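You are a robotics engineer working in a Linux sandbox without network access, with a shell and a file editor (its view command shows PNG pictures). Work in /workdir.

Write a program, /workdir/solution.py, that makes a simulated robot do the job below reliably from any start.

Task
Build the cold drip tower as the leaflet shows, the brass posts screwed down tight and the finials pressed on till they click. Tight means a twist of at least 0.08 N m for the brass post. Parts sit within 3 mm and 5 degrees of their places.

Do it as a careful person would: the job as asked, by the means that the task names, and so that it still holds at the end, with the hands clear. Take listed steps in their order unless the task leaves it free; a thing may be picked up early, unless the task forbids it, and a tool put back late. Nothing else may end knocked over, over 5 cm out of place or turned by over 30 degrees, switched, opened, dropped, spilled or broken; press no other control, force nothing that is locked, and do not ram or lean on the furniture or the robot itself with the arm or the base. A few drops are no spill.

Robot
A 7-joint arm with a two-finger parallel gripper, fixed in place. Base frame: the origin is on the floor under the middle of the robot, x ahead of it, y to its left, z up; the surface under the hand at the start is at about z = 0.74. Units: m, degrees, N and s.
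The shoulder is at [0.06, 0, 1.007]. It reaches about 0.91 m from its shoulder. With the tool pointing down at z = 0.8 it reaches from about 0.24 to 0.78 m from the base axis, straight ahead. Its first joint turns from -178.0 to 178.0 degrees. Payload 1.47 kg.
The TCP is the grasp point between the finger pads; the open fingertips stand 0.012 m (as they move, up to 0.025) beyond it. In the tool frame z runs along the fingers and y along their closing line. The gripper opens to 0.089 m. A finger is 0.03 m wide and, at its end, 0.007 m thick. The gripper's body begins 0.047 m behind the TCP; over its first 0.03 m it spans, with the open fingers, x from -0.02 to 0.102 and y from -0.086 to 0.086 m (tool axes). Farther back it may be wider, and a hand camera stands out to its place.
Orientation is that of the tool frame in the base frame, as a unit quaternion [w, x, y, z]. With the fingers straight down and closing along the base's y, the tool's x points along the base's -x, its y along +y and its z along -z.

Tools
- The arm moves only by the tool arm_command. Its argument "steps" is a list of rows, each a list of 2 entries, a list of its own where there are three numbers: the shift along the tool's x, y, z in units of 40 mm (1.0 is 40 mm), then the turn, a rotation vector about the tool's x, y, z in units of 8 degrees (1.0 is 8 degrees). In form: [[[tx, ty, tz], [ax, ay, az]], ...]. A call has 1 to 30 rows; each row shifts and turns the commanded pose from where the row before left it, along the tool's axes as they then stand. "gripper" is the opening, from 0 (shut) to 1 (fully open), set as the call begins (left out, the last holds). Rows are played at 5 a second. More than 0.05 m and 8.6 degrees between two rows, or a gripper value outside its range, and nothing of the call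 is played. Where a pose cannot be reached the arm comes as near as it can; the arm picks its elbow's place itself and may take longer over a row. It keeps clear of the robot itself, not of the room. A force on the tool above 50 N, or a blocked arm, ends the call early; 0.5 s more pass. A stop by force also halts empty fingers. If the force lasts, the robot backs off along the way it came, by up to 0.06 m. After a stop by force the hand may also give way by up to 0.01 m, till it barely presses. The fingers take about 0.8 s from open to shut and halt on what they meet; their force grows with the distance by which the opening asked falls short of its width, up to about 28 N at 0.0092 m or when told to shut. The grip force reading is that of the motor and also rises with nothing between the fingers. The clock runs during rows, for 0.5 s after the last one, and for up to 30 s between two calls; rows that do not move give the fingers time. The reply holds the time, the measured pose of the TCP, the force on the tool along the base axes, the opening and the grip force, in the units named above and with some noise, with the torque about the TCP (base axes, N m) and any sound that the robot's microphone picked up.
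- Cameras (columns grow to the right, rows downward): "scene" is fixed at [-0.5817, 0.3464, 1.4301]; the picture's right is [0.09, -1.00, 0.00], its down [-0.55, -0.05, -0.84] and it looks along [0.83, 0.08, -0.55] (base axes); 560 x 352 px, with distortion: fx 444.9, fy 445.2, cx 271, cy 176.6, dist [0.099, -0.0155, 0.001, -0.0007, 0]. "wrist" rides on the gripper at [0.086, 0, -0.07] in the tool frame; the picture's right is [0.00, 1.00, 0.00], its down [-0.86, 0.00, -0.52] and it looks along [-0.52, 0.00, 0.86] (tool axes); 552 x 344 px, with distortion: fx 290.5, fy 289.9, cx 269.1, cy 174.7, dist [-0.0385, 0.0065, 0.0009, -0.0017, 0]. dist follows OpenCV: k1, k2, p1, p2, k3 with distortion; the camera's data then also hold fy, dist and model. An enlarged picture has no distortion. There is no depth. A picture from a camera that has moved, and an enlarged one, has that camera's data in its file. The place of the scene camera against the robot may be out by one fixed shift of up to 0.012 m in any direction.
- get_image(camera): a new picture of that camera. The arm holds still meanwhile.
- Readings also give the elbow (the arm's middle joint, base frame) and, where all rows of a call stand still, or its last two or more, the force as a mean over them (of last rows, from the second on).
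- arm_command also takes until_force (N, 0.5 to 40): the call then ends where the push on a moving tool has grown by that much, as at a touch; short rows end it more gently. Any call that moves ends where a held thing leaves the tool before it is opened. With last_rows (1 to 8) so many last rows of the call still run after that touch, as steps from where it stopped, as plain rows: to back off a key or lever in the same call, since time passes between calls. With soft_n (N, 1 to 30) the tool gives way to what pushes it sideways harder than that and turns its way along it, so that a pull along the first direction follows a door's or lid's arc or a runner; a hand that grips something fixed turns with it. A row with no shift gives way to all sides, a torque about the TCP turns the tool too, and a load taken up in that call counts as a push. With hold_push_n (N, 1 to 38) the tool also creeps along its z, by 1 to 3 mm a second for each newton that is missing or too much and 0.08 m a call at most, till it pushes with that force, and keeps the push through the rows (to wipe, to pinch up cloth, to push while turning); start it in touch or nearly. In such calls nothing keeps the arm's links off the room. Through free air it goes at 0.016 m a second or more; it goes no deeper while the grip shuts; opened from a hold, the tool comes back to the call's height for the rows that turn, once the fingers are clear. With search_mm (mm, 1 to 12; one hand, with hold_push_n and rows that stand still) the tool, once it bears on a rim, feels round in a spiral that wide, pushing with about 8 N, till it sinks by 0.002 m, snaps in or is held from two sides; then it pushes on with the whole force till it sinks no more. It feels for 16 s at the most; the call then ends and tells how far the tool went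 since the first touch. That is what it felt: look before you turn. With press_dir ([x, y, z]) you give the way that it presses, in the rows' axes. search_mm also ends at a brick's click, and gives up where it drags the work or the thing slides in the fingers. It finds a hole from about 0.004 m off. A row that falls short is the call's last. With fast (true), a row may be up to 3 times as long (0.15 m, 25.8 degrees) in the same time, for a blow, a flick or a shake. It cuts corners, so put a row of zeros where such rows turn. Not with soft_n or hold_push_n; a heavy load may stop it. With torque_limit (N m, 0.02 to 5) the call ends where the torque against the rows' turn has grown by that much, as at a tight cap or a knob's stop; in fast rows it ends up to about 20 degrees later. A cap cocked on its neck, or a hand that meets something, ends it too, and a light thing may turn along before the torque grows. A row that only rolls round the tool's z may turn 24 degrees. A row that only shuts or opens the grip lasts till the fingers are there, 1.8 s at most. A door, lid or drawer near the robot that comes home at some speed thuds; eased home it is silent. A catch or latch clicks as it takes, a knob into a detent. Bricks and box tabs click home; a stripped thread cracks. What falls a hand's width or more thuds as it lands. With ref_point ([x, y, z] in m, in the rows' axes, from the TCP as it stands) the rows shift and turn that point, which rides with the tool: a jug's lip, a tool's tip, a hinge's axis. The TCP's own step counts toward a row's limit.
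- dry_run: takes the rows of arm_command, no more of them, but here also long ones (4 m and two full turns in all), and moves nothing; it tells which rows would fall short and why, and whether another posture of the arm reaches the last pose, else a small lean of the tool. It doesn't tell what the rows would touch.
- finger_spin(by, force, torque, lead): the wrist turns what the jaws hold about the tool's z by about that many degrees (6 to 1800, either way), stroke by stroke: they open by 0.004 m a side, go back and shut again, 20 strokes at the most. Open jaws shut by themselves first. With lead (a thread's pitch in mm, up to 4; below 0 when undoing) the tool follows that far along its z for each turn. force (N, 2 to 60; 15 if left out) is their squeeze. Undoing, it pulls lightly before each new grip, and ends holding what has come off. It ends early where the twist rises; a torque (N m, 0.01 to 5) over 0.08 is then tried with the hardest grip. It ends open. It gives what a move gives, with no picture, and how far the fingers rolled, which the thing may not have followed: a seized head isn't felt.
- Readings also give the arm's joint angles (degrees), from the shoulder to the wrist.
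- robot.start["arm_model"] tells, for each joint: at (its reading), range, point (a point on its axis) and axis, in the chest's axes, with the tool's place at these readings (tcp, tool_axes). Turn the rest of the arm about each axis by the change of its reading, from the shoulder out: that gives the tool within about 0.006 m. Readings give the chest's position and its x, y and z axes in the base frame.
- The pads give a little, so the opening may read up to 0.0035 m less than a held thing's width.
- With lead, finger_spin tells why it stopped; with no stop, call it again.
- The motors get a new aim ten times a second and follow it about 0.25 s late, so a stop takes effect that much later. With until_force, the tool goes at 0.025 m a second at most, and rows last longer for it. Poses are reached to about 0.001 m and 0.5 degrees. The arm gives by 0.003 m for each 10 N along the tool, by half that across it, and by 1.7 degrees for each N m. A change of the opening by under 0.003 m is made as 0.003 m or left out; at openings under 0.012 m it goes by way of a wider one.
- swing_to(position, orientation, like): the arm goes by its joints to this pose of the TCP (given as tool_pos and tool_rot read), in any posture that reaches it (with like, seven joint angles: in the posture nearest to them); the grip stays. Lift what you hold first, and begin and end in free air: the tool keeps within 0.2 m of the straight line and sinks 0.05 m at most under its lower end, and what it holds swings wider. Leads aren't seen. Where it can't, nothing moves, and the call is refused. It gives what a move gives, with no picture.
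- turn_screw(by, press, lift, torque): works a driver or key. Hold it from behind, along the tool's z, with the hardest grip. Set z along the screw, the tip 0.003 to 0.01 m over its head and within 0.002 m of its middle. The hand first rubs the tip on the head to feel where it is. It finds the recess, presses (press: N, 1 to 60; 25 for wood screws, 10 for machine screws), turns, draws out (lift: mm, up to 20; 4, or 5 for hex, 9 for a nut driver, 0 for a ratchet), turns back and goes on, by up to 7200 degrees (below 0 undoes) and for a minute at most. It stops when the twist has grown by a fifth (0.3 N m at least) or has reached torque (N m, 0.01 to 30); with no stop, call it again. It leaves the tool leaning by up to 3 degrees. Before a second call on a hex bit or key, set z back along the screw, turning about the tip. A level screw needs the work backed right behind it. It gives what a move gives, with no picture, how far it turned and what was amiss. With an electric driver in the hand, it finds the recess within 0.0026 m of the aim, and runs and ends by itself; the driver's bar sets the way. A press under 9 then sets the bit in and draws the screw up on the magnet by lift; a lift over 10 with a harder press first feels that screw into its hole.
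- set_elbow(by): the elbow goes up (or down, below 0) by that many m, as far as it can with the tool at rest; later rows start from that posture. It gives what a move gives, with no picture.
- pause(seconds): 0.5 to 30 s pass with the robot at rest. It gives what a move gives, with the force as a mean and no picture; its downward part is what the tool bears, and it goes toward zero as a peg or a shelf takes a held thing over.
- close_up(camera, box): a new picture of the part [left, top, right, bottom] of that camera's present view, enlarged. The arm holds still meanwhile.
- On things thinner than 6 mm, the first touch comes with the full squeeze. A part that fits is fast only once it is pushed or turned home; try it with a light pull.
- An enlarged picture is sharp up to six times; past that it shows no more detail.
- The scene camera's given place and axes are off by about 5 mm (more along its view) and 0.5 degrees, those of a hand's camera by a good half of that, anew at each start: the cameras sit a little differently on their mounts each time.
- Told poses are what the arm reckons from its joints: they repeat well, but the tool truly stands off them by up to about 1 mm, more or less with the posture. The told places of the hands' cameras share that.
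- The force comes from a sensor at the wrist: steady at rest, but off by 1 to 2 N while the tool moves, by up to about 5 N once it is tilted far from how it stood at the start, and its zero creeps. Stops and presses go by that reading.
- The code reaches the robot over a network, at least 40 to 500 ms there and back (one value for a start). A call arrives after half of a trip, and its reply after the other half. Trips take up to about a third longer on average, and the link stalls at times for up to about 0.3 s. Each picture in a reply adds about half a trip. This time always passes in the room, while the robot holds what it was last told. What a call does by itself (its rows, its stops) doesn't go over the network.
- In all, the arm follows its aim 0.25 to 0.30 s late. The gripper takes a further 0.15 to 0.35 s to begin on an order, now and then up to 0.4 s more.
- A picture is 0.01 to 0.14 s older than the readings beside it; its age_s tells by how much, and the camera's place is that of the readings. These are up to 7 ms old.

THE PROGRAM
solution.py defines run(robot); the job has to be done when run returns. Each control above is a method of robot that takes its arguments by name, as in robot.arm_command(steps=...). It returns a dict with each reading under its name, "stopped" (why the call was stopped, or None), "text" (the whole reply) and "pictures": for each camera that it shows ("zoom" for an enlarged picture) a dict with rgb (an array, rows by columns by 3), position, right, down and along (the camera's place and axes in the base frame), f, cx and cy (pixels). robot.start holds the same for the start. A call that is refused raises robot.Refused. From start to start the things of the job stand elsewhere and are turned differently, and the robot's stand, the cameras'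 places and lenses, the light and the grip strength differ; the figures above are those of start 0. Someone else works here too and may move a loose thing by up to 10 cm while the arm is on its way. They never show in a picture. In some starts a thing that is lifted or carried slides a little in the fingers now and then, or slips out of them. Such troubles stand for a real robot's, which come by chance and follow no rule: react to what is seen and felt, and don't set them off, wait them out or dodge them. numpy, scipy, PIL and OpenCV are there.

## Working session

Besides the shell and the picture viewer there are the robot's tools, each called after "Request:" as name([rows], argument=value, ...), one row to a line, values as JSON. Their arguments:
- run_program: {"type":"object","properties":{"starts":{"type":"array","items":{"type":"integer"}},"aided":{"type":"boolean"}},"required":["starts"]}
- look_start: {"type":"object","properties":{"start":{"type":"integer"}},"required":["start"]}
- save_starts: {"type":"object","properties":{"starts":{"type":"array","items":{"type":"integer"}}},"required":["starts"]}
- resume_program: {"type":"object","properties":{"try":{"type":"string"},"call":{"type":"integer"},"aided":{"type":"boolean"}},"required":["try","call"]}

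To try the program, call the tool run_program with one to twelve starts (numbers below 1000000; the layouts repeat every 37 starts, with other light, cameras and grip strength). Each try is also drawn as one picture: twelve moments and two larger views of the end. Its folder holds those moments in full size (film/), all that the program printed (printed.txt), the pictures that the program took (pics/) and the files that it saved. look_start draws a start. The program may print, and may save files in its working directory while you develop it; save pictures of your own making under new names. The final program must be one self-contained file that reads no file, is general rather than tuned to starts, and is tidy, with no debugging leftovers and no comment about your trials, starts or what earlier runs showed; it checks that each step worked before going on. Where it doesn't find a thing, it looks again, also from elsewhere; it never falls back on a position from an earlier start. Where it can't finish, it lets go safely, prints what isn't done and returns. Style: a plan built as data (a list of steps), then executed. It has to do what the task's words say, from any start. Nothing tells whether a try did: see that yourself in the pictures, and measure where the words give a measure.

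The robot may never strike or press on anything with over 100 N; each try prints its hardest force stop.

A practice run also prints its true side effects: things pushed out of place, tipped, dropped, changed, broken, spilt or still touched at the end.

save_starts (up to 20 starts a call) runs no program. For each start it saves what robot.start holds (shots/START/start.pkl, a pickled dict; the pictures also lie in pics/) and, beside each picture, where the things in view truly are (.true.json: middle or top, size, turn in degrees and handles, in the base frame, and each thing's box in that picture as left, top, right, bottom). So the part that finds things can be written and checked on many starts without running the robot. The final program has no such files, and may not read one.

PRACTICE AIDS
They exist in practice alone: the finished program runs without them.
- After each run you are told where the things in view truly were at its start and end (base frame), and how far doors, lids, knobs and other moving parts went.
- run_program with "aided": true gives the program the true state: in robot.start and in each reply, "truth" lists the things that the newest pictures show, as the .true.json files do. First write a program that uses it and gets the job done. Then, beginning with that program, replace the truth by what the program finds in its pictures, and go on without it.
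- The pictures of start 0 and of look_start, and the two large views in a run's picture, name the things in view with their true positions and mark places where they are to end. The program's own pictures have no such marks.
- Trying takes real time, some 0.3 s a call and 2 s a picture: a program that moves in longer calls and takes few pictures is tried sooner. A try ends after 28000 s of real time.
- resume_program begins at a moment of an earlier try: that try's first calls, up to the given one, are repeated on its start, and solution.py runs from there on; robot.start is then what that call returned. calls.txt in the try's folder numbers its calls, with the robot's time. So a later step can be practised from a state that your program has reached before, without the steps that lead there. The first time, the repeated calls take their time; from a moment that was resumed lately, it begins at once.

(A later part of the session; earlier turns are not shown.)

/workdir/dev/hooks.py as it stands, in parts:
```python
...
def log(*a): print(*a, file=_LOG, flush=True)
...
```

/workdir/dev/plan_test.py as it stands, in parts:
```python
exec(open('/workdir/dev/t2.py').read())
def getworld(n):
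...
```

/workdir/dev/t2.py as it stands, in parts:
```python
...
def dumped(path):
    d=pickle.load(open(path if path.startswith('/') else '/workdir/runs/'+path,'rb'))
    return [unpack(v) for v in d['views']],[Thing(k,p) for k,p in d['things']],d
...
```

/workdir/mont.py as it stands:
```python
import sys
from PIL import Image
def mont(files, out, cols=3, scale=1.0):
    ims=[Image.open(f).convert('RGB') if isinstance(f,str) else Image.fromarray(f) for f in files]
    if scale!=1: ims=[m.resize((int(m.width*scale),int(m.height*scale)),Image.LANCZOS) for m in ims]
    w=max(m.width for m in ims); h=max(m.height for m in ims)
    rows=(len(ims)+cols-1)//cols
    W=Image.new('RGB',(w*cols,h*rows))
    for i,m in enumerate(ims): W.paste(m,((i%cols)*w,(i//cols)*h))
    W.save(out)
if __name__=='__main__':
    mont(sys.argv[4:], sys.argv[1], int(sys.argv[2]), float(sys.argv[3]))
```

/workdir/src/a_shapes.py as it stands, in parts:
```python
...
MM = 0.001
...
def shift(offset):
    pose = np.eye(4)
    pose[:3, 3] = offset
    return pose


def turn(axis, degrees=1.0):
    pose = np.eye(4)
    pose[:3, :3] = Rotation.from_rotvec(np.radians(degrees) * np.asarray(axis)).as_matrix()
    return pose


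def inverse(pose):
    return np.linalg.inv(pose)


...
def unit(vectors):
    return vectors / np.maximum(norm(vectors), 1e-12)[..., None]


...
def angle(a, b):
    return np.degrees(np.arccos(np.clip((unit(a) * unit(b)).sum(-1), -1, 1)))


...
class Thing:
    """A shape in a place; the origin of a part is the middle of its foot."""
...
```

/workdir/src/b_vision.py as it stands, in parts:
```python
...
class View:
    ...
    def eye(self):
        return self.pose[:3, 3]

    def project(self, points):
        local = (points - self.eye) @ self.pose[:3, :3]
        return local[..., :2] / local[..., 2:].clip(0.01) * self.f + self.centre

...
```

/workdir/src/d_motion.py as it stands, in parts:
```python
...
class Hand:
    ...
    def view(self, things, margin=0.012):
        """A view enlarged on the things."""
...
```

```bash
cd /workdir && grep -v "search\|confirm" runs/014_start0/log.txt | cut -c1-230 | head -230
```

```text
calibrated 7 [0.95] [ 0.42 -1.25 -4.68] [-0.11  0.28 -0.31]
STEP put the brass post at corner 1 t 168.1 real 244 calls 135
  way 0.0 to goal tilts [0, 0] 0.018000000000000002
      truth-est v/001_pick_brasspost [-54.3   43.96  -0.5 ] tilt 0 0.0
   slide miss 0.001 [59.7 21.8 16.9 99.  -7.2 60.3  6.7]
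   slide miss 0.0015 [59.7 21.5 16.9 99.3 -7.  59.8  7. ]
   slide miss 0.0011 [ 60.1  27.   16.2 103.6  -9.5  50.8   8.2]
   slide miss 0.0009 [ 59.9  27.3  16.3 103.1  -9.   51.2   8.2]
   gripped 0.018 0.018000000000000002 [0.0, 0.1, -0.3]
   in hand [0.59 0.51] [([-0.2, 0.0, -0.4], [-0.2, 0.2, 0.0]), ([-0.3, 0.1, -2.2], [-0.3, 1.0, 0.0])]
      truth-est v/002_hand_brasspost [-239.41  176.37  -52.77] tilt 0 0.3
   seat base 0.93 [ 0.2   0.27 -0.  ] [ 0.2   0.27 -0.  ]
   slide miss 0.0007 [ 42.4  18.3   9.  110.3  -3.7  51.7  -1.7]
   slide miss 0.001 [ 42.   18.5   9.1 110.1  -2.9  51.7  -2.5]
   touch 4.1 [ 0.06 -0.39  4.07] [-0.5, -0.1, -0.1] stopped in row 7: the force on the tool changed by as much as was asked; the commanded pose now lies on the row's line, as far along as the tool got
   sighting brass post 0.68 [0.22 0.19 5.1 ] 0.1
      truth-est v/004_check_brasspost [-239.98  176.05  -17.6 ] tilt 0 0.1
STEP screw the brass post at corner 1 t 239.6 real 287 calls 159
   seat base 0.94 [ 0.28 -0.17 -0.  ] [ 0.28 -0.17 -0.  ]
   slide miss 0.0011 [ 41.5  13.8   9.8 106.5  -2.4  59.6  -2.7]
   spin the twist at the wrist rose to the torque asked for [-0.06 -0.23 -3.5 ] er_force: 0.1
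joint angles: [47.7, 19.5, 3.3, 111.3, -1.9, 49.4, 111.0]
elbow: [0.157, 0.111, 1.2658]
chest position: [-0.0, -0.0001, 1.0069]
chest axes: [[1.0, 0.0, 0.0], [0.0, 1.0, 0.0], [0.0, 0.0, 1.0]]
fingers rolled: 1019.0
strokes: 8
stopped: the twist at the wrist rose to the torque asked for
   sighting brass post 0.8 [ 0.19 -0.04  1.21] 0.1
      truth-est v/006_check_brasspost [-239.89  176.11  -13.71] tilt 0 0.1
STEP put the brass post at corner 2 t 325.1 real 343 calls 169
  way 0.0 to goal tilts [0, 0] 0.018000000000000002
      truth-est v/007_pick_brasspost [ 0.3   0.03 -0.5 ] tilt 0 0.0
   slide miss 0.001 [71.  27.6 12.  89.8 -6.2 63.5  6.8]
   slide miss 0.0012 [70.8 27.4 12.1 90.2 -6.2 62.8  6.2]
   slide miss 0.001 [70.9 32.2 11.7 94.8 -7.6 53.7  7.7]
   gripped 0.018 0.018000000000000002 [0.0, -0.2, 0.1]
   in hand [0.64 0.6 ] [([0.2, -0.1, 0.0], [0.1, 0.2, -0.0]), ([0.7, -0.1, -0.3], [0.1, 0.3, -0.0])]
      truth-est v/008_hand_brasspost [0.08 0.56 0.02] tilt 0 0.3
   seat base 0.96 [-0.11  0.2  -0.  ] [-0.11  0.2  -0.  ]
   touch 4.3 [-0.52  0.05  4.28] [-0.4, -0.6, 0.2] stopped in row 7: the force on the tool changed by as much as was asked; the commanded pose now lies on the row's line, as far along as the tool got
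   sighting brass post 0.76 [-0.3   0.82  4.05] 0.2
      truth-est v/010_check_brasspost [ 0.29 -0.69 -0.55] tilt 0 0.2
STEP screw the brass post at corner 2 t 363.5 real 371 calls 190
   seat base 0.95 [-0.26  0.49 -0.  ] [-0.26  0.49 -0.  ]
   slide miss 0.0009 [ 53.   -1.4   5.7 125.6   0.1  55.5   3.6]
   slide miss 0.001 [ 52.9  -1.1   5.6 125.3   0.5  55.7   3.1]
   slide miss 0.0014 [ 52.4   5.4   6.2 130.3  -0.4  44.4   4.2]
   slide miss 0.0007 [ 52.5   5.1   6.3 130.7  -0.9  43.9   4.3]
   spin None [ 0.19  0.25 -3.25] 0.13, -0.06]
ft_torque: [0.01, 0.01, 0.0]
opening: 0.0281
finger_force: 0.1
joint angles: [43.5, 5.5, 15.1, 131.1, -1.3, 43.0, 155.0]
elbow: [0.107, 0.064, 1.294]
chest position: [-0.0, -0.0001, 1.0069]
chest axes: [[1.0, 0.0, 0.0], [0.0, 1.0, 0.0], [0.0, 0.0, 1.0]]
fingers rolled: 1050.0
strokes: 7
   spin the twist at the wrist rose to the torque asked for [ 0.39  0.65 -3.15] nger_force: 0.0
joint angles: [33.8, 6.0, 25.0, 130.8, -3.4, 43.4, -2.1]
elbow: [0.1128, 0.062, 1.2929]
chest position: [-0.0, -0.0001, 1.0069]
chest axes: [[1.0, 0.0, 0.0], [0.0, 1.0, 0.0], [0.0, 0.0, 1.0]]
fingers rolled: 11.0
strokes: 2
stopped: the twist at the wrist rose to the torque asked for
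   sighting brass post 0.74 [-0.19  0.64  0.03] 0.3
      truth-est v/012_check_brasspost [ 0.25 -0.49  0.47] tilt 0 0.3
STEP put the brass post at corner 3 t 465.9 real 434 calls 205
  way 0.0 to goal tilts [0, 0] 0.018000000000000002
      truth-est v/013_pick_brasspost [-0.39 -0.11 -0.5 ] tilt 0 0.0
   slide miss 0.0008 [ 71.5  40.8  19.9  82.3 -15.1  59.5  14. ]
   gripped 0.0177 0.018000000000000002 [0.1, 0.1, -0.1]
   in hand [0.62 0.53] [([0.3, -0.1, 0.2], [0.2, -0.1, -0.0]), ([-4.5, -0.3, 3.2], [0.1, 5.2, -0.0])]
      truth-est v/014_hand_brasspost [0.61 0.3  0.14] tilt 0 0.4
   seat base 0.94 [-0.36  0.27 -0.  ] [-0.36  0.27 -0.  ]
   slide miss 0.0012 [ 37.8   1.2   7.  132.8   0.   45.6  -0.3]
   slide miss 0.0011 [ 38.    1.4   7.1 132.3  -0.6  46.2   0.4]
   touch 3.7 [-0.5  -0.74  3.66] [-0.2, 0.0, -0.1] stopped in row 7: the force on the tool changed by as much as was asked; the commanded pose now lies on the row's line, as far along as the tool got
   sighting brass post 0.75 [0.05 0.33 5.31] 0.0
      truth-est v/016_check_brasspost [-0.07 -0.51 -1.81] tilt 0 0.0
STEP screw the brass post at corner 3 t 504.0 real 456 calls 227
   seat base 0.95 [-0.19  0.17 -0.  ] [-0.19  0.17 -0.  ]
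   slide miss 0.0012 [ 37.2   2.9   7.9 133.1  -0.9  43.9   1.1]
   slide miss 0.0018 [ 36.9   2.6   7.8 133.4  -0.3  43.7  -0.2]
   spin None [ 0.15  0.26 -4.31]  -0.26]
ft_torque: [-0.07, -0.05, 0.01]
opening: 0.0281
finger_force: 0.1
joint angles: [31.1, 3.2, 13.7, 133.8, -0.4, 42.6, 150.7]
elbow: [0.111, 0.0451, 1.2969]
chest position: [-0.0, -0.0001, 1.0069]
chest axes: [[1.0, 0.0, 0.0], [0.0, 1.0, 0.0], [0.0, 0.0, 1.0]]
fingers rolled: 1050.0
strokes: 7
   spin the twist at the wrist rose to the torque asked for [ 0.25  0.36 -4.31] nger_force: 0.0
joint angles: [25.2, 3.5, 19.7, 133.5, -1.5, 42.9, -7.3]
elbow: [0.1129, 0.045, 1.2959]
chest position: [-0.0, -0.0001, 1.0069]
chest axes: [[1.0, 0.0, 0.0], [0.0, 1.0, 0.0], [0.0, 0.0, 1.0]]
fingers rolled: 10.0
strokes: 2
stopped: the twist at the wrist rose to the torque asked for
   sighting brass post 0.74 [0.02 0.3  0.77] 0.2
      truth-est v/018_check_brasspost [ 0.08 -0.31 -0.27] tilt 0 0.2
STEP put the flask t 603.8 real 527 calls 240
  way 0.0 to goal tilts [0, 0] 0.0394
      truth-est v/019_pick_flask [-0.61  0.41 -0.  ] tilt 0 0.0
   slide miss 0.0008 [  6.5  11.1   1.1 115.1  -0.8  53.5  -1.1]
   slide miss 0.001 [  6.2  11.5   1.1 114.6  -0.2  54.1  -1.6]
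   slide miss 0.0009 [  6.6  17.6   0.9 119.2  -1.   43.   -0.8]
   slide miss 0.0008 [  6.2  17.7   1.2 119.   -0.4  43.1  -2. ]
   gripped 0.0393 0.0394 [-0.1, 0.1, 0.0]
   in hand [0.62 0.64] [([0.3, -0.1, 0.2], [0.0, 0.5, 0.0]), ([0.8, -0.3, 1.9], [-0.1, -0.4, 0.0])]
      truth-est v/020_hand_flask [-0.24 -0.97 -0.94] tilt 1 0.2
   seat base 0.96 [-0.2   0.45 -0.  ] [-0.2   0.45 -0.  ]
   slide miss 0.0007 [ 29.1   8.4  22.6 125.6  -4.1  46.7   9.7]
   slide miss 0.0012 [ 29.2   8.2  22.6 125.8  -4.5  46.3  10. ]
   touch 1.0 [0.02 0.17 1.04] [-0.7, 0.1, 0.5] stopped in row 7: the force on the tool changed by as much as was asked; the commanded pose now lies on the row's line, as far along as the tool got
   sighting flask 0.56 [-0.01  0.27 -1.61] 0.6
      truth-est v/022_check_flask [-0.72  0.    1.61] tilt 0 0.6
STEP put the walnut yoke t 645.9 real 561 calls 264
  way 1.16 to goal tilts [0, 0] 0.026000000000000002
      truth-est v/023_pick_walnutyoke [ 7.07 12.97 -0.  ] tilt 0 0.0
   slide miss 0.001 [ 22.5  22.8  11.  109.7  -5.3  47.9  37.1]
   slide miss 0.0013 [ 23.   22.8  10.9 109.5  -5.8  48.3  37.7]
   slide miss 0.001 [ 23.9  30.6   9.5 111.1  -7.8  39.1  39. ]
   slide miss 0.0014 [ 23.6  30.3   9.7 111.4  -7.2  38.8  38.9]
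   gripped 0.026 0.026000000000000002 [-0.1, 0.0, 0.1]
   in hand [0.79 0.74] [([-0.2, -0.1, -0.4], [0.1, -0.1, 0.0]), ([-0.3, -0.1, -0.5], [0.2, -0.0, 0.0])]
      truth-est v/024_hand_walnutyoke [-15.14   3.37  -0.22] tilt 0 0.1
   seat brass post 0.77 [-0.38  0.09  0.  ] [-0.38  0.4   0.  ]
      truth-est v/025_seat_brasspost [-103.43  -28.12   -0.71] tilt 0 0.0
      truth-est v/025_seat_brasspost [ 0.56 -0.57  0.47] tilt 0 0.0
      truth-est v/025_seat_brasspost [ 0.1  -0.62 -0.27] tilt 0 0.0
   touch 0.4 [0.76 0.71 0.4 ] [-0.5, -0.3, 0.3] stopped in row 13: the force on the tool changed by as much as was asked; the commanded pose now lies on the row's line, as far along as the tool got
   sighting walnut yoke 0.83 [ 0.21  0.33 -0.34] 0.9
      truth-est v/026_check_walnutyoke [-15.26   3.59   0.34] tilt 0 0.9
STEP put the brew cylinder t 686.9 real 594 calls 286
  way 0.18 to goal tilts [0, 0] 0.052000000000000005
      truth-est v/027_pick_brewcylinder [-1.57 -0.63 -0.25] tilt 0 0.0
   slide miss 0.0009 [  4.5 -10.7  15.4 143.8   4.3  46.6  -1.7]
   slide miss 0.0009 [  4.5 -10.7  15.4 143.8   4.3  46.6  -1.7]
   slide miss 0.0009 [  4.   -0.6  16.2 147.8   0.8  32.8   1.5]
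   slide miss 0.0013 [  4.   -0.6  16.2 147.5  -0.1  33.2   1.9]
   gripped 0.0536 0.052000000000000005 [0.0, 0.4, -0.3]
TROUBLE the brew cylinder slipped out of the fingers
STEP put the brew cylinder t 713.5 real 610 calls 300
  way 0.19 to goal tilts [0, 0] 0.052000000000000005
      truth-est v/028_pick_brewcylinder [-0.77 -0.04 -0.25] tilt 0 0.0
   slide miss 0.0014 [ 13.6  -0.9   6.2 148.1   0.7  32.3   1.9]
   slide miss 0.0012 [ 13.7  -0.5   6.3 147.7   0.   32.9   2.8]
   gripped 0.0524 0.052000000000000005 [-0.1, 0.1, -0.1]
   in hand [0.68 0.62] [([-0.1, -0.0, -0.5], [-0.1, -0.7, 0.0]), ([-2.4, -0.0, -0.2], [0.0, 0.7, 0.0])]
      truth-est v/029_hand_brewcylinder [-0.27 -0.09 -0.46] tilt 0 0.4
   seat walnut yoke 0.47 [-0.29  0.11  0.  ] [-0.08  0.44  0.  ]
      truth-est v/030_seat_walnutyoke [-14.89   3.52   0.34] tilt 0 0.0
   slide miss 0.0012 [ 29.5   1.8  22.2 120.2  -1.   57.8  -3.1]
   slide miss 0.001 [ 29.3   1.8  22.1 120.3  -0.6  57.3  -3.6]
   touch 0.8 [-0.   -0.04  0.81] [-0.5, 0.0, 0.1] stopped in row 9: the force on the tool changed by as much as was asked; the commanded pose now lies on the row's line, as far along as the tool got
   sighting brew cylinder 0.65 [-0.12 -0.17 -1.62] 0.5
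      truth-est v/031_check_brewcylinder [-0.91 -0.16  1.37] tilt 0 0.5
STEP put the sieve t 777.8 real 662 calls 344
  way 1.44 to goal tilts [0, 0] 0.054
      truth-est v/032_pick_sieve [-0.24 -0.59 -0.5 ] tilt 0 0.0
   gripped 0.0536 0.054 [-0.1, -0.2, 0.1]
   in hand [0.67 0.64] [([0.0, 0.2, 0.2], [0.1, 0.3, 0.0]), ([-1.4, 0.2, 1.5], [-0.1, -0.1, 0.0])]
      truth-est v/033_hand_sieve [-0.37 -0.06 -0.24] tilt 0 0.3
   seat brew cylinder 0.7 [-0.04  0.08 -0.  ] [-0.16 -0.09 -0.  ]
      truth-est v/034_seat_brewcylinder [-0.8   0.04  1.37] tilt 0 0.0
   slide miss 0.0009 [ 28.4  -0.3  22.9 114.7   0.   65.5  -3.5]
   slide miss 0.0011 [ 28.5  -0.1  23.  114.5  -0.1  65.5  -3.3]
   touch 0.2 [ 0.14 -0.03  0.24] [-0.2, 0.2, 0.5] stopped in row 16: the force on the tool changed by as much as was asked; the commanded pose now lies on the row's line, as far along as the tool got
   sighting sieve 0.72 [-0.19  0.05 -0.27] 0.1
      truth-est v/035_check_sieve [ 0.25 -0.13  0.27] tilt 0 0.1
STEP put the spreader t 813.6 real 688 calls 362
  way 3.9 to goal tilts [15, 15] 0.048
      truth-est v/036_pick_spreader [-0.43 -0.42 -0.5 ] tilt 0 0.0
   slide miss 0.0008 [ 21.5  -3.3  18.  141.2   9.4  55.7  20.1]
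   slide miss 0.001 [ 21.6  -3.2  18.2 140.9   8.9  56.1  20.7]
   gripped 0.0476 0.048 [-0.5, 0.4, -0.2]
   in hand [0.72 0.69] [([-0.3, -0.0, 0.1], [0.0, 0.3, -0.0]), ([-1.4, 0.0, 1.1], [0.2, 0.8, -0.1])]
      truth-est v/037_hand_spreader [-0.3   0.09 -0.12] tilt 0 0.4
   seat sieve 0.61 [-0.04  0.07  0.  ] [-0.23  0.12  0.  ]
      truth-est v/038_seat_sieve [ 0.26 -0.16  0.27] tilt 0 0.0
   slide miss 0.001 [ 29.4  13.   24.7 100.2  -5.4  83.4   0.6]
   slide miss 0.0012 [ 29.7  13.   24.7 100.   -6.   83.6   1.2]
   touch 0.0 [ 0.03  0.44 -0.01] [-0.5, 0.0, 0.1] stopped in row 7: the force on the tool changed by as much as was asked; the commanded pose now lies on the row's line, as far along as the tool got
   sighting spreader 0.91 [-0.49  0.01 -1.02] 0.3
      truth-est v/039_check_spreader [ 0.5  -0.09  1.02] tilt 0 0.3
STEP put the black post at corner 1 t 851.4 real 718 calls 383
  way 0.0 to goal tilts [0, 0] 0.018000000000000002
      truth-est v/040_pick_blackpost [-0.17  0.5   0.  ] tilt 0 0.0
   slide miss 0.0008 [61.1 33.6 15.2 78.1 -9.  69.6  5.4]
   slide miss 0.0011 [60.9 33.  15.4 79.  -8.7 68.9  5.4]
   slide miss 0.0011 [ 60.9  37.2  14.7  84.1 -10.3  60.2   6.3]
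   slide miss 0.0012 [ 61.   37.3  14.7  83.9 -10.3  60.3   6.4]
   gripped 0.018 0.018000000000000002 [-0.2, 0.0, -0.1]
   in hand [0.61 0.59] [([0.4, -0.0, 0.4], [-0.3, -0.3, 0.0]), ([-0.7, -0.1, 1.8], [-0.3, 0.7, 0.0])]
      truth-est v/041_hand_blackpost [ 0.33  0.39 -0.8 ] tilt 0 0.3
   seat brass post 0.63 [-0.13  0.35  0.  ] [0.06 0.31 0.  ]
      truth-est v/042_seat_brasspost [-103.84  -28.22   -0.71] tilt 0 0.0
   slide miss 0.001 [42.1 11.5  9.2 99.9 -1.5 68.8 -3.6]
   touch 0.7 [-0.26  0.12  0.7 ] [-0.3, 0.0, 0.3] stopped in row 10: the force on the tool changed by as much as was asked; the commanded pose now lies on the row's line, as far along as the tool got
   sighting black post 0.68 [0.42 0.29 0.76] 0.1
      truth-est v/043_check_blackpost [-0.19 -0.13 -0.76] tilt 0 0.1
STEP put the black post at corner 2 t 892.2 real 748 calls 407
  way 0.0 to goal tilts [0, 0] 0.018000000000000002
      truth-est v/044_pick_blackpost [-0.02  0.47  0.  ] tilt 0 0.0
   slide miss 0.0009 [ 66.3  40.6  18.3  67.3 -12.3  73.6   9.2]
   slide miss 0.001 [ 66.3  40.6  18.3  67.6 -12.3  73.4   9.3]
   slide miss 0.0007 [ 65.8  43.5  17.7  74.4 -13.4  63.9  10.2]
   slide miss 0.0007 [ 65.8  43.5  17.7  74.4 -13.4  63.9  10.2]
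   gripped 0.018 0.018000000000000002 [-0.3, -0.1, -0.1]
   in hand [0.7  0.61] [([0.1, -0.0, -0.1], [-0.1, 0.6, 0.0]), ([9.4, -0.0, 0.5], [-0.2, 14.5, 0.0])]
      truth-est v/045_hand_blackpost [0.62 0.12 0.14] tilt 1 0.7
   seat brass post 0.68 [-0.13 -0.39  0.  ] [-0.32  0.26  0.  ]
      truth-est v/046_seat_brasspost [ 0.25 -0.32  0.47] tilt 0 0.0
   slide miss 0.0008 [ 45.9  -4.3  12.4 118.6   1.   65.8   3. ]
   slide miss 0.0008 [ 45.9  -3.8  12.4 117.7   1.   66.8   3. ]
   touch 0.2 [-0.17 -0.23  0.16] [-0.1, 0.3, 0.1] stopped in row 9: the force on the tool changed by as much as was asked; the commanded pose now lies on the row's line, as far along as the tool got
   sighting black post 0.71 [-0.    0.63 -0.66] 0.4
      truth-est v/047_check_blackpost [ 0.15 -0.35  0.66] tilt 0 0.4
STEP put the black post at corner 3 t 931.3 real 772 calls 430
  way 0.37 to goal tilts [15, 15] 0.018000000000000002
      truth-est v/048_pick_blackpost [-0.52  0.15  0.  ] tilt 0 0.0
   slide miss 0.001 [ 66.2  31.4  21.8  87.9 -16.5  48.5  14.1]
   slide miss 0.0012 [ 65.9  31.   22.   88.7 -16.4  47.6  13.6]
   slide miss 0.0007 [ 68.1  39.6  19.5  86.  -19.5  42.5  15.8]
```

View /workdir/runs/014_start0/film.png

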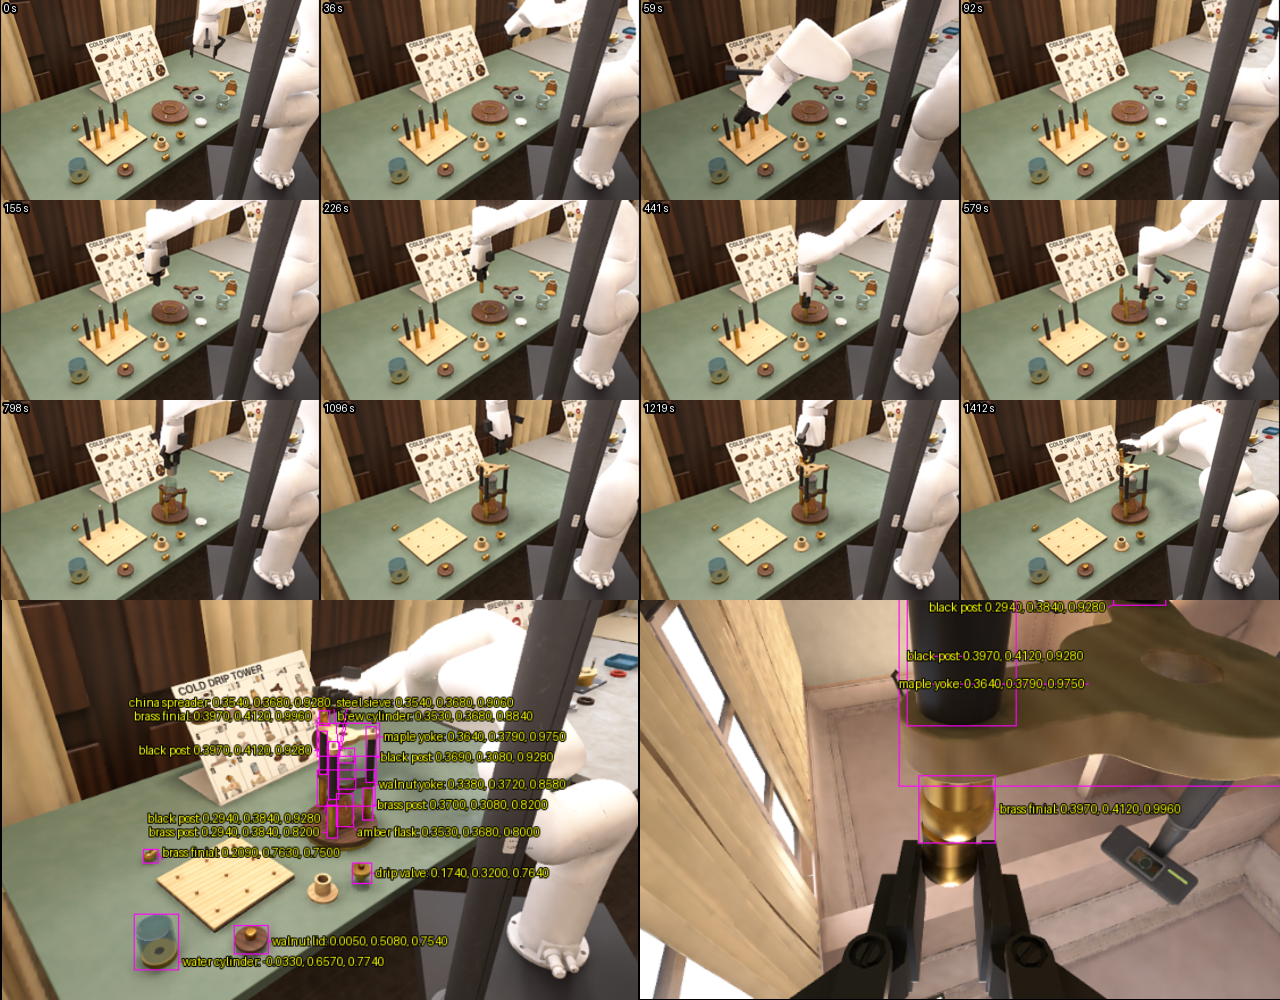

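```bash
cd /workdir && cat > dev/lg.sh <<'E'
#!/bin/bash
# lg.sh RUN [from-pattern] [n]
grep -v "^ search\|slide miss\|^joint\|^elbow\|^chest\|^strokes\|^stopped\|^fing\|^open\|^ft_\|truth-est" /workdir/runs/$1/log.txt | sed -n "/${2:-.}/,\$p" | sed 's/stopped in row [0-9]*: the force on the tool changed.*/F/; s/  */ /g; s/0000000[0-9]*//' | cut -c1-190 | head -${3:-60}
E
chmod +x dev/lg.sh; grep -v "confirm" <(dev/lg.sh 014_start0 "maple" 200) | head -50; echo; dev/lg.sh 014_start0 "put the brew" 30 | head -24; grep -n "" runs/014_start0/calls.txt | sed -n 296,302p | cut -c1-200; echo; dev/lg.sh 014_start3 "put the flask" 30 | head -20;  dev/lg.sh 014_start3 "finial at" 200 | grep -v confirm | head -60
```

```text
STEP put the maple yoke t 974.1 real 807 calls 455
 way 1.06 to goal tilts [0, 0] 0.026
 gripped 0.026 0.026 [-0.3, -0.6, 0.3]
 in hand [0.81 0.76] [([-0.5, -0.0, -0.5], [-0.0, 0.1, 0.1]), ([-0.5, -0.1, -0.6], [-0.1, 0.1, 0.1])]
 seat black post 0.68 [-0.14 0.34 0. ] [-0.08 0.78 0. ]
 touch 0.5 [-0.35 0.75 0.52] [-0.1, -0.4, 0.7] F
 sighting maple yoke 0.83 [-0.35 1.07 0.39] 0.9
STEP put the finial at corner 1 t 1013.1 real 844 calls 475
 way 7.89 to goal tilts [7, 90] 0.0216
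 gripped 0.0204 0.0216 [-0.3, -0.5, 0.1]
 in hand [0.66 0.61] [([0.2, 0.0, 0.2], [-0.0, -0.3, -0.0]), ([-0.7, 0.1, 1.5], [0.0, -2.7, 0.0])]
 seat black post 0.37 [ 0.43 -0.32 0. ] [ 0.85 -0.03 0. ]
TROUBLE the black post isn't seen where it was
STEP put the finial at corner 1 t 1055.4 real 876 calls 493
 tower [0.94] [-0.29 0.08 -0. ] [0. 0. 0.01]
 way 6.99 to goal tilts [False, 90] 0.0216
 in hand [0.45 0.65] [([0.4, 0.0, 0.3], [0.0, -0.1, -0.0]), ([0.2, -0.3, 3.7], [-0.0, -6.4, 0.3])]
 seat black post 0.39 [ 0.53 -0.02 0. ] [0.95 0.27 0. ]
TROUBLE the black post isn't seen where it was
STEP put the finial at corner 1 t 1090.9 real 917 calls 519
 tower [0.93] [ 0.1 0.01 -0. ] [0. 0. 0.11]
 way 6.18 to goal tilts [False, 83] 0.0216
 in hand [0.65 0.57] [([0.4, -0.1, 0.0], [0.0, -0.3, -0.1]), ([-0.9, -0.0, 5.0], [0.1, -18.3, -0.3])]
 seat black post 0.5 [-0.17 -0.87 -0. ] [ 0.24 -0.58 -0. ]
 touch 2.9 [0.14 0.61 2.94] [-0.2, 0.0, 0.9] F
 sighting finial 0.75 [ 0.12 -0.13 1.48] 0.7
STEP press the finial at corner 1 t 1135.5 real 976 calls 551
 on finial 1.7248675727438398 [0.3, 0.1, 0.8] [[1.0, 0.0, 0.0], [0.0, 1.0, 0.0], [0.0, 0.0, 1.0]]
 pressed 12 1.4248675727438729 [0.2, 0.0, 11.7] 1289, 0.0771, 1.286]
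 pressed 24 0.22486757274378308 [-0.5, -1.1, 24.0] 1.2862]
heard: snap
 pressed 38 -0.07513242725618388 [-0.9, -1.0, 38.8] 269, 0.0751, 1.2871]
 sighting finial 0.72 [ 0.23 -0.25 0.03] 0.1
STEP put the finial at corner 2 t 1164.5 real 1018 calls 564
 way 7.82 to goal tilts [7, 90] 0.0216
 gripped 0.0204 0.0216 [0.2, -0.1, 0.2]
 in hand [0.75 0.7 ] [([0.0, -0.0, -0.1], [-0.0, 0.3, -0.0]), ([0.4, -0.0, -0.4], [-0.0, 0.9, -0.2])]
 seat black post 0.29 [-1.34 -0.31 0. ] [-1.35 0.32 0. ]
TROUBLE the black post isn't seen where it was
STEP put the finial at corner 2 t 1194.8 real 1042 calls 577
 tower [0.86] [-0.13 0.13 -0. ] [ -0. 0. -115.01]
 way 6.96 to goal tilts [False, 90] 0.0216
 in hand [0.65 0.6 ] [([0.8, -0.0, 0.4], [-0.0, -0.2, -0.0]), ([1.3, -0.1, 0.1], [0.0, -0.7, -0.2])]
 seat black post 0.3 [-0.87 -0.74 0. ] [-0.29 -1. 0. ]
TROUBLE the black post isn't seen where it was
STEP put the finial at corner 2 t 1230.8 real 1082 calls 603
 tower [0.85] [-0.23 -0.11 -0. ] [ 0. -0. 1.11]
 way 6.88 to goal tilts [False, 90] 0.0216
 in hand [0.56 0.64] [([-0.6, -0.0, -0.2], [-0.0, 0.3, -0.0]), ([-1.9, 0.0, 2.9], [-0.0, 15.4, -0.1])]
 seat black post 0.36 [-0.95 -0.38 0. ] [-0.37 -0.63 0. ]

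STEP put the brew cylinder t 686.9 real 594 calls 286
 way 0.18 to goal tilts [0, 0] 0.052
 confirm brew cylinder 0.72 [-0.72 -0.17 0. ]
 gripped 0.0536 0.052 [0.0, 0.4, -0.3]
TROUBLE the brew cylinder slipped out of the fingers
STEP put the brew cylinder t 713.5 real 610 calls 300
 confirm spreader 0.97 [ 0.1 -0.17 -0. ]
 confirm cup 0.83 [ 0.45 -0.23 -0. ]
 confirm sieve 0.91 [-0.02 -0.24 -0. ]
 confirm valve 0.8 [ 0.02 -0.12 -0. ]
 confirm finial 0.9 [-0.11 -0.02 0.11]
 way 0.19 to goal tilts [0, 0] 0.052
 confirm brew cylinder 0.74 [-0.48 -0.1 0. ]
 gripped 0.0524 0.052 [-0.1, 0.1, -0.1]
 in hand [0.68 0.62] [([-0.1, -0.0, -0.5], [-0.1, -0.7, 0.0]), ([-2.4, -0.0, -0.2], [0.0, 0.7, 0.0])]
 seat walnut yoke 0.47 [-0.29 0.11 0. ] [-0.08 0.44 0. ]
 touch 0.8 [-0. -0.04 0.81] [-0.5, 0.0, 0.1] F
 sighting brew cylinder 0.65 [-0.12 -0.17 -1.62] 0.5
STEP put the sieve t 777.8 real 662 calls 344
 way 1.44 to goal tilts [0, 0] 0.054
 confirm sieve 0.85 [-0.15 0.07 0. ]
 gripped 0.0536 0.054 [-0.1, -0.2, 0.1]
 in hand [0.67 0.64] [([0.0, 0.2, 0.2], [0.1, 0.3, 0.0]), ([-1.4, 0.2, 1.5], [-0.1, -0.1, 0.0])]
 seat brew cylinder 0.7 [-0.04 0.08 -0. ] [-0.16 -0.09 -0. ]
296:296 706.0 s arm_command
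297:297 707.3 s arm_command
298:298 709.4 s arm_command
299:299 711.8 s arm_command
300:300 713.5 s arm_command
301:301 718.0 s arm_command
302:302 719.1 s set_elbow

STEP put the flask t 610.1 real 515 calls 247
 way 0.0 to goal tilts [0, 0] 0.0394
 confirm flask 0.91 [ 0.19 -0.19 0. ]
 gripped 0.0 0.0394 [-0.7, 0.0, -0.4]
TROUBLE the fingers didn't close on the flask as meant
STEP put the flask t 632.2 real 527 calls 259
 tower [0.95] [-0.35 0.4 -0. ] [-0. -0. 0.19]
 confirm walnut yoke 0.91 [-0.01 -0.01 -0. ]
 confirm flask 0.01 [0.3 0.14 0. ]
 confirm water cylinder 0.76 [-0.55 -1.05 -0. ]
 confirm sieve 0.82 [ 0.07 -0.28 -0. ]
 confirm brew cylinder 0.76 [-0.54 -1.29 0. ]
 way 0.0 to goal tilts [0, 0] 0.0394
 confirm flask 0.91 [ 0.06 -0.5 0. ]
 gripped 0.039 0.0394 [-0.7, -0.2, -0.4]
 in hand [0.74 0.68] [([0.2, 0.1, -0.4], [-0.0, -0.2, 0.0]), ([-0.2, 0.1, -0.5], [-1.0, 0.2, -0.0])]
 seat base 0.96 [ 0.55 0.23 -0. ] [ 0.55 0.23 -0. ]
 touch 0.5 [1.08 0.3 0.46] [-0.6, -0.1, 0.4] F
 sighting flask 0.55 [0.29 0.15 0.66] 0.7
STEP put the walnut yoke t 697.9 real 583 calls 303
STEP put the finial at corner 1 t 1010.4 real 836 calls 474
 way 1.2 to goal tilts [0, 0] 0.0216
 gripped 0.0208 0.0216 [-0.8, -0.6, -0.1]
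 in hand [0.78 0.63] [([-0.3, 0.1, -0.2], [-0.0, -0.1, 0.0]), ([-1.3, 0.0, 9.7], [-0.0, -23.5, -0.0])]
 seat black post 0.72 [-0.11 -0.51 -0. ] [ 0.59 -0.37 -0. ]
 touch 2.1 [0.83 0.23 2.05] [-0.6, -0.4, 0.7] F
 sighting finial 0.57 [ 0.29 -0.56 0.75] 0.3
STEP press the finial at corner 1 t 1051.1 real 868 calls 496
 on finial 1.0248675727323706 [-0.5, -0.5, 0.5] [[1.0, 0.0, 0.0], [0.0, 1.0, 0.0], [0.0, 0.0, 1.0]]
 pressed 12 0.7248675727324038 [-0.8, -0.8, 12.6] 511, 0.0619, 1.2839]
 pressed 24 -0.27513242726770815 [-1.6, -1.2, 23.7] , 1.284]
heard: snap
 pressed 38 -0.5751324272676751 [-1.7, -1.4, 37.5] [0.1491, 0.06, 1.285]
 sighting finial 0.57 [ 0.4 -0.61 0.23] 0.2
STEP put the finial at corner 2 t 1076.9 real 909 calls 509
 way 5.45 to goal tilts [53, 30] 0.0216
 gripped 0.0205 0.0216 [-0.4, -0.4, 0.0]
 in hand [0.8 0.77] [([0.2, 0.2, 0.2], [-0.0, -0.0, 0.0]), ([0.3, 0.4, 0.2], [0.1, -0.1, -0.1])]
 seat black post 0.74 [ 0.05 -0.2 0. ] [0.32 0.22 0. ]
 touch 2.6 [0.3 1.07 2.56] [-0.9, -0.5, 0.6] F
 sighting finial 0.69 [0.26 0.56 2.07] 0.1
STEP press the finial at corner 2 t 1125.4 real 951 calls 534
 on finial 1.0248675727321486 [-0.7, -0.4, 0.3] [[1.0, 0.0, 0.0], [0.0, 1.0, 0.0], [0.0, 0.0, 1.0]]
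 pressed 12 0.9248675727321597 [-1.2, -1.0, 12.2] .057, 0.0239, 1.304]
 pressed 24 0.32486757273200373 [-1.3, -1.3, 23.8] .0561, 0.024, 1.304]
 pressed 38 -0.3751324272679192 [-4.7, -2.3, 37.8] 4, 1.304]
heard: snap
 sighting finial 0.81 [0.53 0.06 0.79] 0.1
STEP put the finial at corner 3 t 1156.2 real 995 calls 549
 way 6.21 to goal tilts [9, 75] 0.0216
 gripped 0.0205 0.0216 [-0.5, -0.8, -0.1]
 in hand [0.64 0.69] [([-0.5, 0.1, -0.4], [-0.0, -0.5, 0.0]), ([4.0, 0.2, -6.0], [-0.0, -12.7, 0.1])]
 seat black post 0.2 [-0.52 -0.47 -0. ] [-0.07 -0.35 -0. ]
TROUBLE the black post isn't seen where it was
STEP put the finial at corner 3 t 1193.0 real 1023 calls 568
 tower [0.88] [-0.08 -0.43 0. ] [-0. -0. 4.12]
 way 3.45 to goal tilts [False, 62] 0.0216
 in hand [0.72 0.69] [([-0.1, 0.0, 0.2], [-0.0, -0.1, 0.0]), ([-4.1, 0.1, 4.1], [0.0, -22.9, -0.0])]
 seat black post -0.17 [0.08 0.33 0. ] [0.53 0.49 0. ]
TROUBLE the black post isn't seen where it was
STEP put the finial at corner 3 t 1225.5 real 1065 calls 593
 tower [0.89] [ 0.07 0.16 -0. ] [-0. 0. -3.76]
 way 3.44 to goal tilts [False, 62] 0.0216
 in hand [0.71 0.67] [([0.2, -0.0, 0.3], [0.0, -0.1, -0.0]), ([-2.9, 0.2, 3.7], [-0.0, -14.4, 0.0])]
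 seat black post 0.38 [-0.31 -0.96 -0. ] [ 0.15 -0.83 -0. ]
TROUBLE the black post isn't seen where it was
STEP put the finial at corner 3 t 1257.2 real 1103 calls 618
 tower [0.91] [-0.08 0.2 -0. ] [-0. 0. -0.54]
 way 3.41 to goal tilts [False, 62] 0.0216
 in hand [0.71 0.62] [([-0.0, -0.0, 0.1], [-0.0, -0.3, 0.0]), ([-2.8, 0.2, 4.3], [-0.1, 0.5, 0.1])]
 seat black post 0.41 [-0.11 -0.54 -0. ] [ 0.34 -0.42 -0. ]
 touch 9.8 [0.49 0.13 9.8 ] [-0.7, -0.4, 0.7] F
 searched 9.8 [0.09 0.63 9.8 ] [-0.8, -1.1, 7.8] None
TROUBLE the finial didn't go home
STEP put the finial at corner 3 t 1310.7 real 1208 calls 646
 way 3.39 to goal tilts [False, 62] 0.0216
 in hand [0.69 0.63] [([0.1, -0.1, 0.1], [0.0, 0.0, -0.0]), ([-1.4, 0.0, 3.0], [0.1, 0.3, -0.1])]
 seat black post 0.34 [ 0.03 -0.78 -0. ] [ 0.49 -0.66 -0. ]
TROUBLE the black post isn't seen where it was
STEP put the finial at corner 3 t 1315.5 real 1216 calls 651
```

```bash
cd /workdir && cat > dev/mv.py <<'E'
import sys,glob,cv2,numpy as np
# mv.py cols width files...
cols,w=int(sys.argv[1]),int(sys.argv[2]); fs=sys.argv[3:]; h=w*344//552
ims=[]
for f in fs:
    m=cv2.resize(cv2.imread(f),(w,h),interpolation=cv2.INTER_AREA); t=f.split('start')[-1].replace('/v/',':')[:-4]
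    cv2.putText(m,t,(3,12),0,.4,(0,0,0),3); cv2.putText(m,t,(3,12),0,.4,(0,255,255),1); ims.append(m)
while len(ims)%cols: ims.append(ims[0]*0)
cv2.imwrite('/tmp/m.png',np.vstack([np.hstack(ims[i:i+cols]) for i in range(0,len(ims),cols)]))
E
ls runs/014_start0/v | grep jpg | sed -n '56,70p' | tr '\n' ' '; ls runs/014_start3/v | grep jpg | sed -n '56,90p'| tr '\n' ' '; grep "truth-est.*hand_finial" runs/014_start[03]/log.txt | cut -c1-140
```

```text
056_pick_finial.jpg 057_hand_finial.jpg 058_seat_blackpost.jpg 059_hand_finial.jpg 060_seat_blackpost.jpg 061_hand_finial.jpg 062_seat_blackpost.jpg 063_check_finial.jpg 064_check_finial.jpg 065_pick_finial.jpg 066_hand_finial.jpg 067_seat_blackpost.jpg 068_hand_finial.jpg 069_seat_blackpost.jpg 070_hand_finial.jpg 056_pick_finial.jpg 057_hand_finial.jpg 058_seat_blackpost.jpg 059_check_finial.jpg 060_check_finial.jpg 061_pick_finial.jpg 062_hand_finial.jpg 063_seat_blackpost.jpg 064_check_finial.jpg 065_check_finial.jpg 066_pick_finial.jpg 067_hand_finial.jpg 068_seat_blackpost.jpg 069_hand_finial.jpg 070_seat_blackpost.jpg 071_hand_finial.jpg 072_seat_blackpost.jpg 073_hand_finial.jpg 074_seat_blackpost.jpg 075_hand_finial.jpg 076_seat_blackpost.jpg 077_hand_finial.jpg 078_seat_blackpost.jpg 079_hand_finial.jpg 080_seat_blackpost.jpg runs/014_start0/log.txt:      truth-est v/057_hand_finial [-0.56  0.64 -0.75] tilt 3 0.3
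runs/014_start0/log.txt:      truth-est v/059_hand_finial [ 1.15 -2.28 -1.91] tilt 5 6.1
runs/014_start0/log.txt:      truth-est v/061_hand_finial [-1.55  0.66 -0.87] tilt 2 0.3
runs/014_start0/log.txt:      truth-est v/066_hand_finial [104.22  27.84 -37.38] tilt 0 0.5
runs/014_start0/log.txt:      truth-est v/068_hand_finial [  4.44  -3.37 -36.68] tilt 0 0.4
runs/014_start0/log.txt:      truth-est v/070_hand_finial [  2.13  -3.56 -39.01] tilt 0 15.4
runs/014_start0/log.txt:      truth-est v/072_hand_finial [  6.2   -6.32 -37.19] tilt 0 0.3
runs/014_start0/log.txt:      truth-est v/074_hand_finial [ 16.96 -10.25 -37.43] tilt 5 0.5
runs/014_start0/log.txt:      truth-est v/076_hand_finial [  6.44  -5.78 -37.14] tilt 0 0.3
runs/014_start0/log.txt:      truth-est v/078_hand_finial [  7.27  -6.26 -36.82] tilt 0 0.1
runs/014_start3/log.txt:      truth-est v/057_hand_finial [ -76.63  275.12 -283.88] tilt 85 0.5
runs/014_start3/log.txt:      truth-est v/062_hand_finial [ 0.14 -1.07 -0.52] tilt 2 0.2
runs/014_start3/log.txt:      truth-est v/067_hand_finial [-4.11  4.    2.37] tilt 1 12.5
runs/014_start3/log.txt:      truth-est v/069_hand_finial [-4.    4.74  1.27] tilt 13 0.1
runs/014_start3/log.txt:      truth-est v/071_hand_finial [-4.69  5.08  1.33] tilt 10 0.3
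runs/014_start3/log.txt:      truth-est v/073_hand_finial [-5.68  6.06  0.75] tilt 6 0.5
runs/014_start3/log.txt:      truth-est v/075_hand_finial [-5.41  5.28  0.32] tilt 8 0.4
runs/014_start3/log.txt:      truth-est v/077_hand_finial [-5.03  5.82  0.78] tilt 10 0.2
runs/014_start3/log.txt:      truth-est v/079_hand_finial [-5.11  5.65  1.37] tilt 13 0.3
```

```bash
cd /workdir && python3 dev/mv.py 4 440 runs/014_start0/v/0{57,58,59,61,66,67}*.jpg runs/014_start3/v/0{57,58,62,63,67,68}*.jpg
```

```text
(no output)
```

View /tmp/m.png

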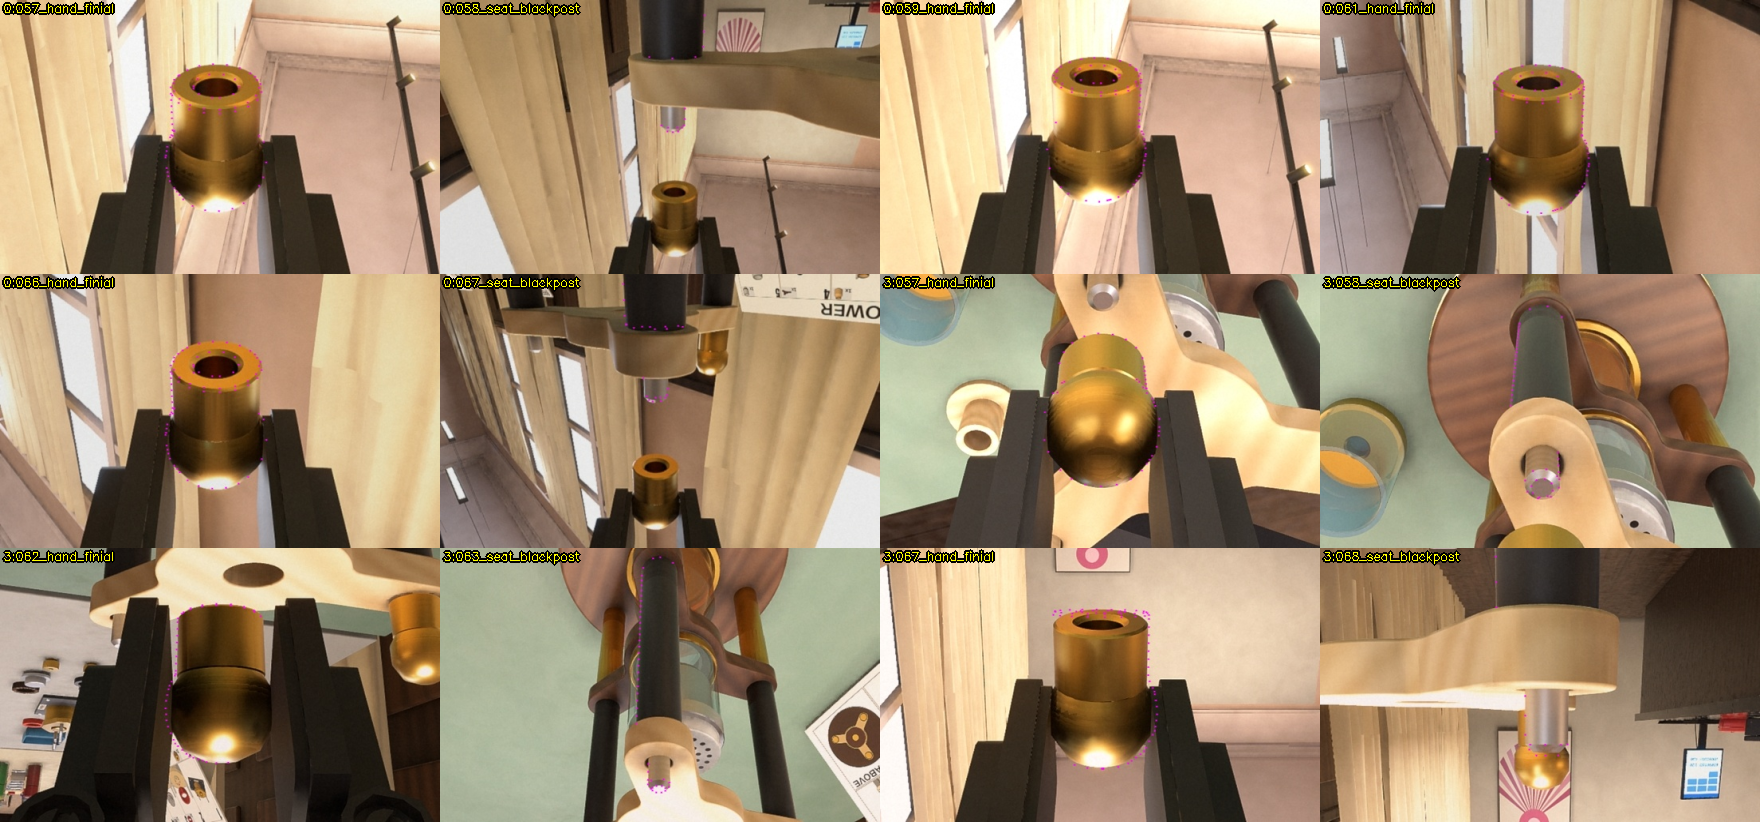

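```bash
cd /workdir && cat > dev/prof.py <<'E'
exec(open('/workdir/dev/t2.py').read())
import glob
def subject(f):
    V,K,d=dumped(f); return V[0],[Thing(k,p) for k,p in d['subject']],K,d
def unwrap(view,t,R=16,z0=-5,z1=34,k=14):
    """picture laid on the plane through the axis, square to the eye"""
    a=t.pose[:3,2]; o=t.pose[:3,3]; s=unit(np.cross(a,view.eye-o))
    r,z=np.meshgrid(np.arange(-R,R,1/k),np.arange(z1,z0,-1/k))
    m=cv2.remap(view.rgb,np.float32(view.project(o+r[...,None]*MM*s+z[...,None]*MM*a)),None,cv2.INTER_CUBIC)
    for x in range(-R//5*5,R,5):
        for y in range(z0//5*5,z1,5): cv2.circle(m,(int((x+R)*k),int((z1-y)*k)),1,(0,255,0) if x and y else (255,0,0),-1)
    return m
E
cat > /tmp/a.py <<'E'
exec(open('/workdir/dev/prof.py').read())
ims=[]
for f in ('014_start3/v/062_hand_finial','014_start3/v/067_hand_finial','014_start0/v/061_hand_finial','014_start3/v/064_check_finial'):
    v,S,K,d=subject(f+'.pkl'); t=S[0]
    print(angle(v.eye-t.middle,t.pose[:3,2]))
    if '067' in f:
        T=d['tool']; t.pose=shift(-T[:3,:3]@np.array([4,.2,-6])*MM)@shift(t.middle)@T[:3,:3].shape and t.pose if False else t.pose
        M=np.eye(4); M[:3,:3]=T[:3,:3]; t.pose=shift(t.middle-T[:3,:3]@np.array([4.5,.2,-5.6])*MM)@M@turn(Y,12.7)@inverse(M)@shift(-t.middle)@t.pose
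    ims.append(unwrap(v,t))
cv2.imwrite('/tmp/m.png',np.hstack(ims)[...,::-1])
E
python3 /tmp/a.py
```

```text
75.11757428222967
100.5659549883898
120.21321351171792
59.390996853897484
```

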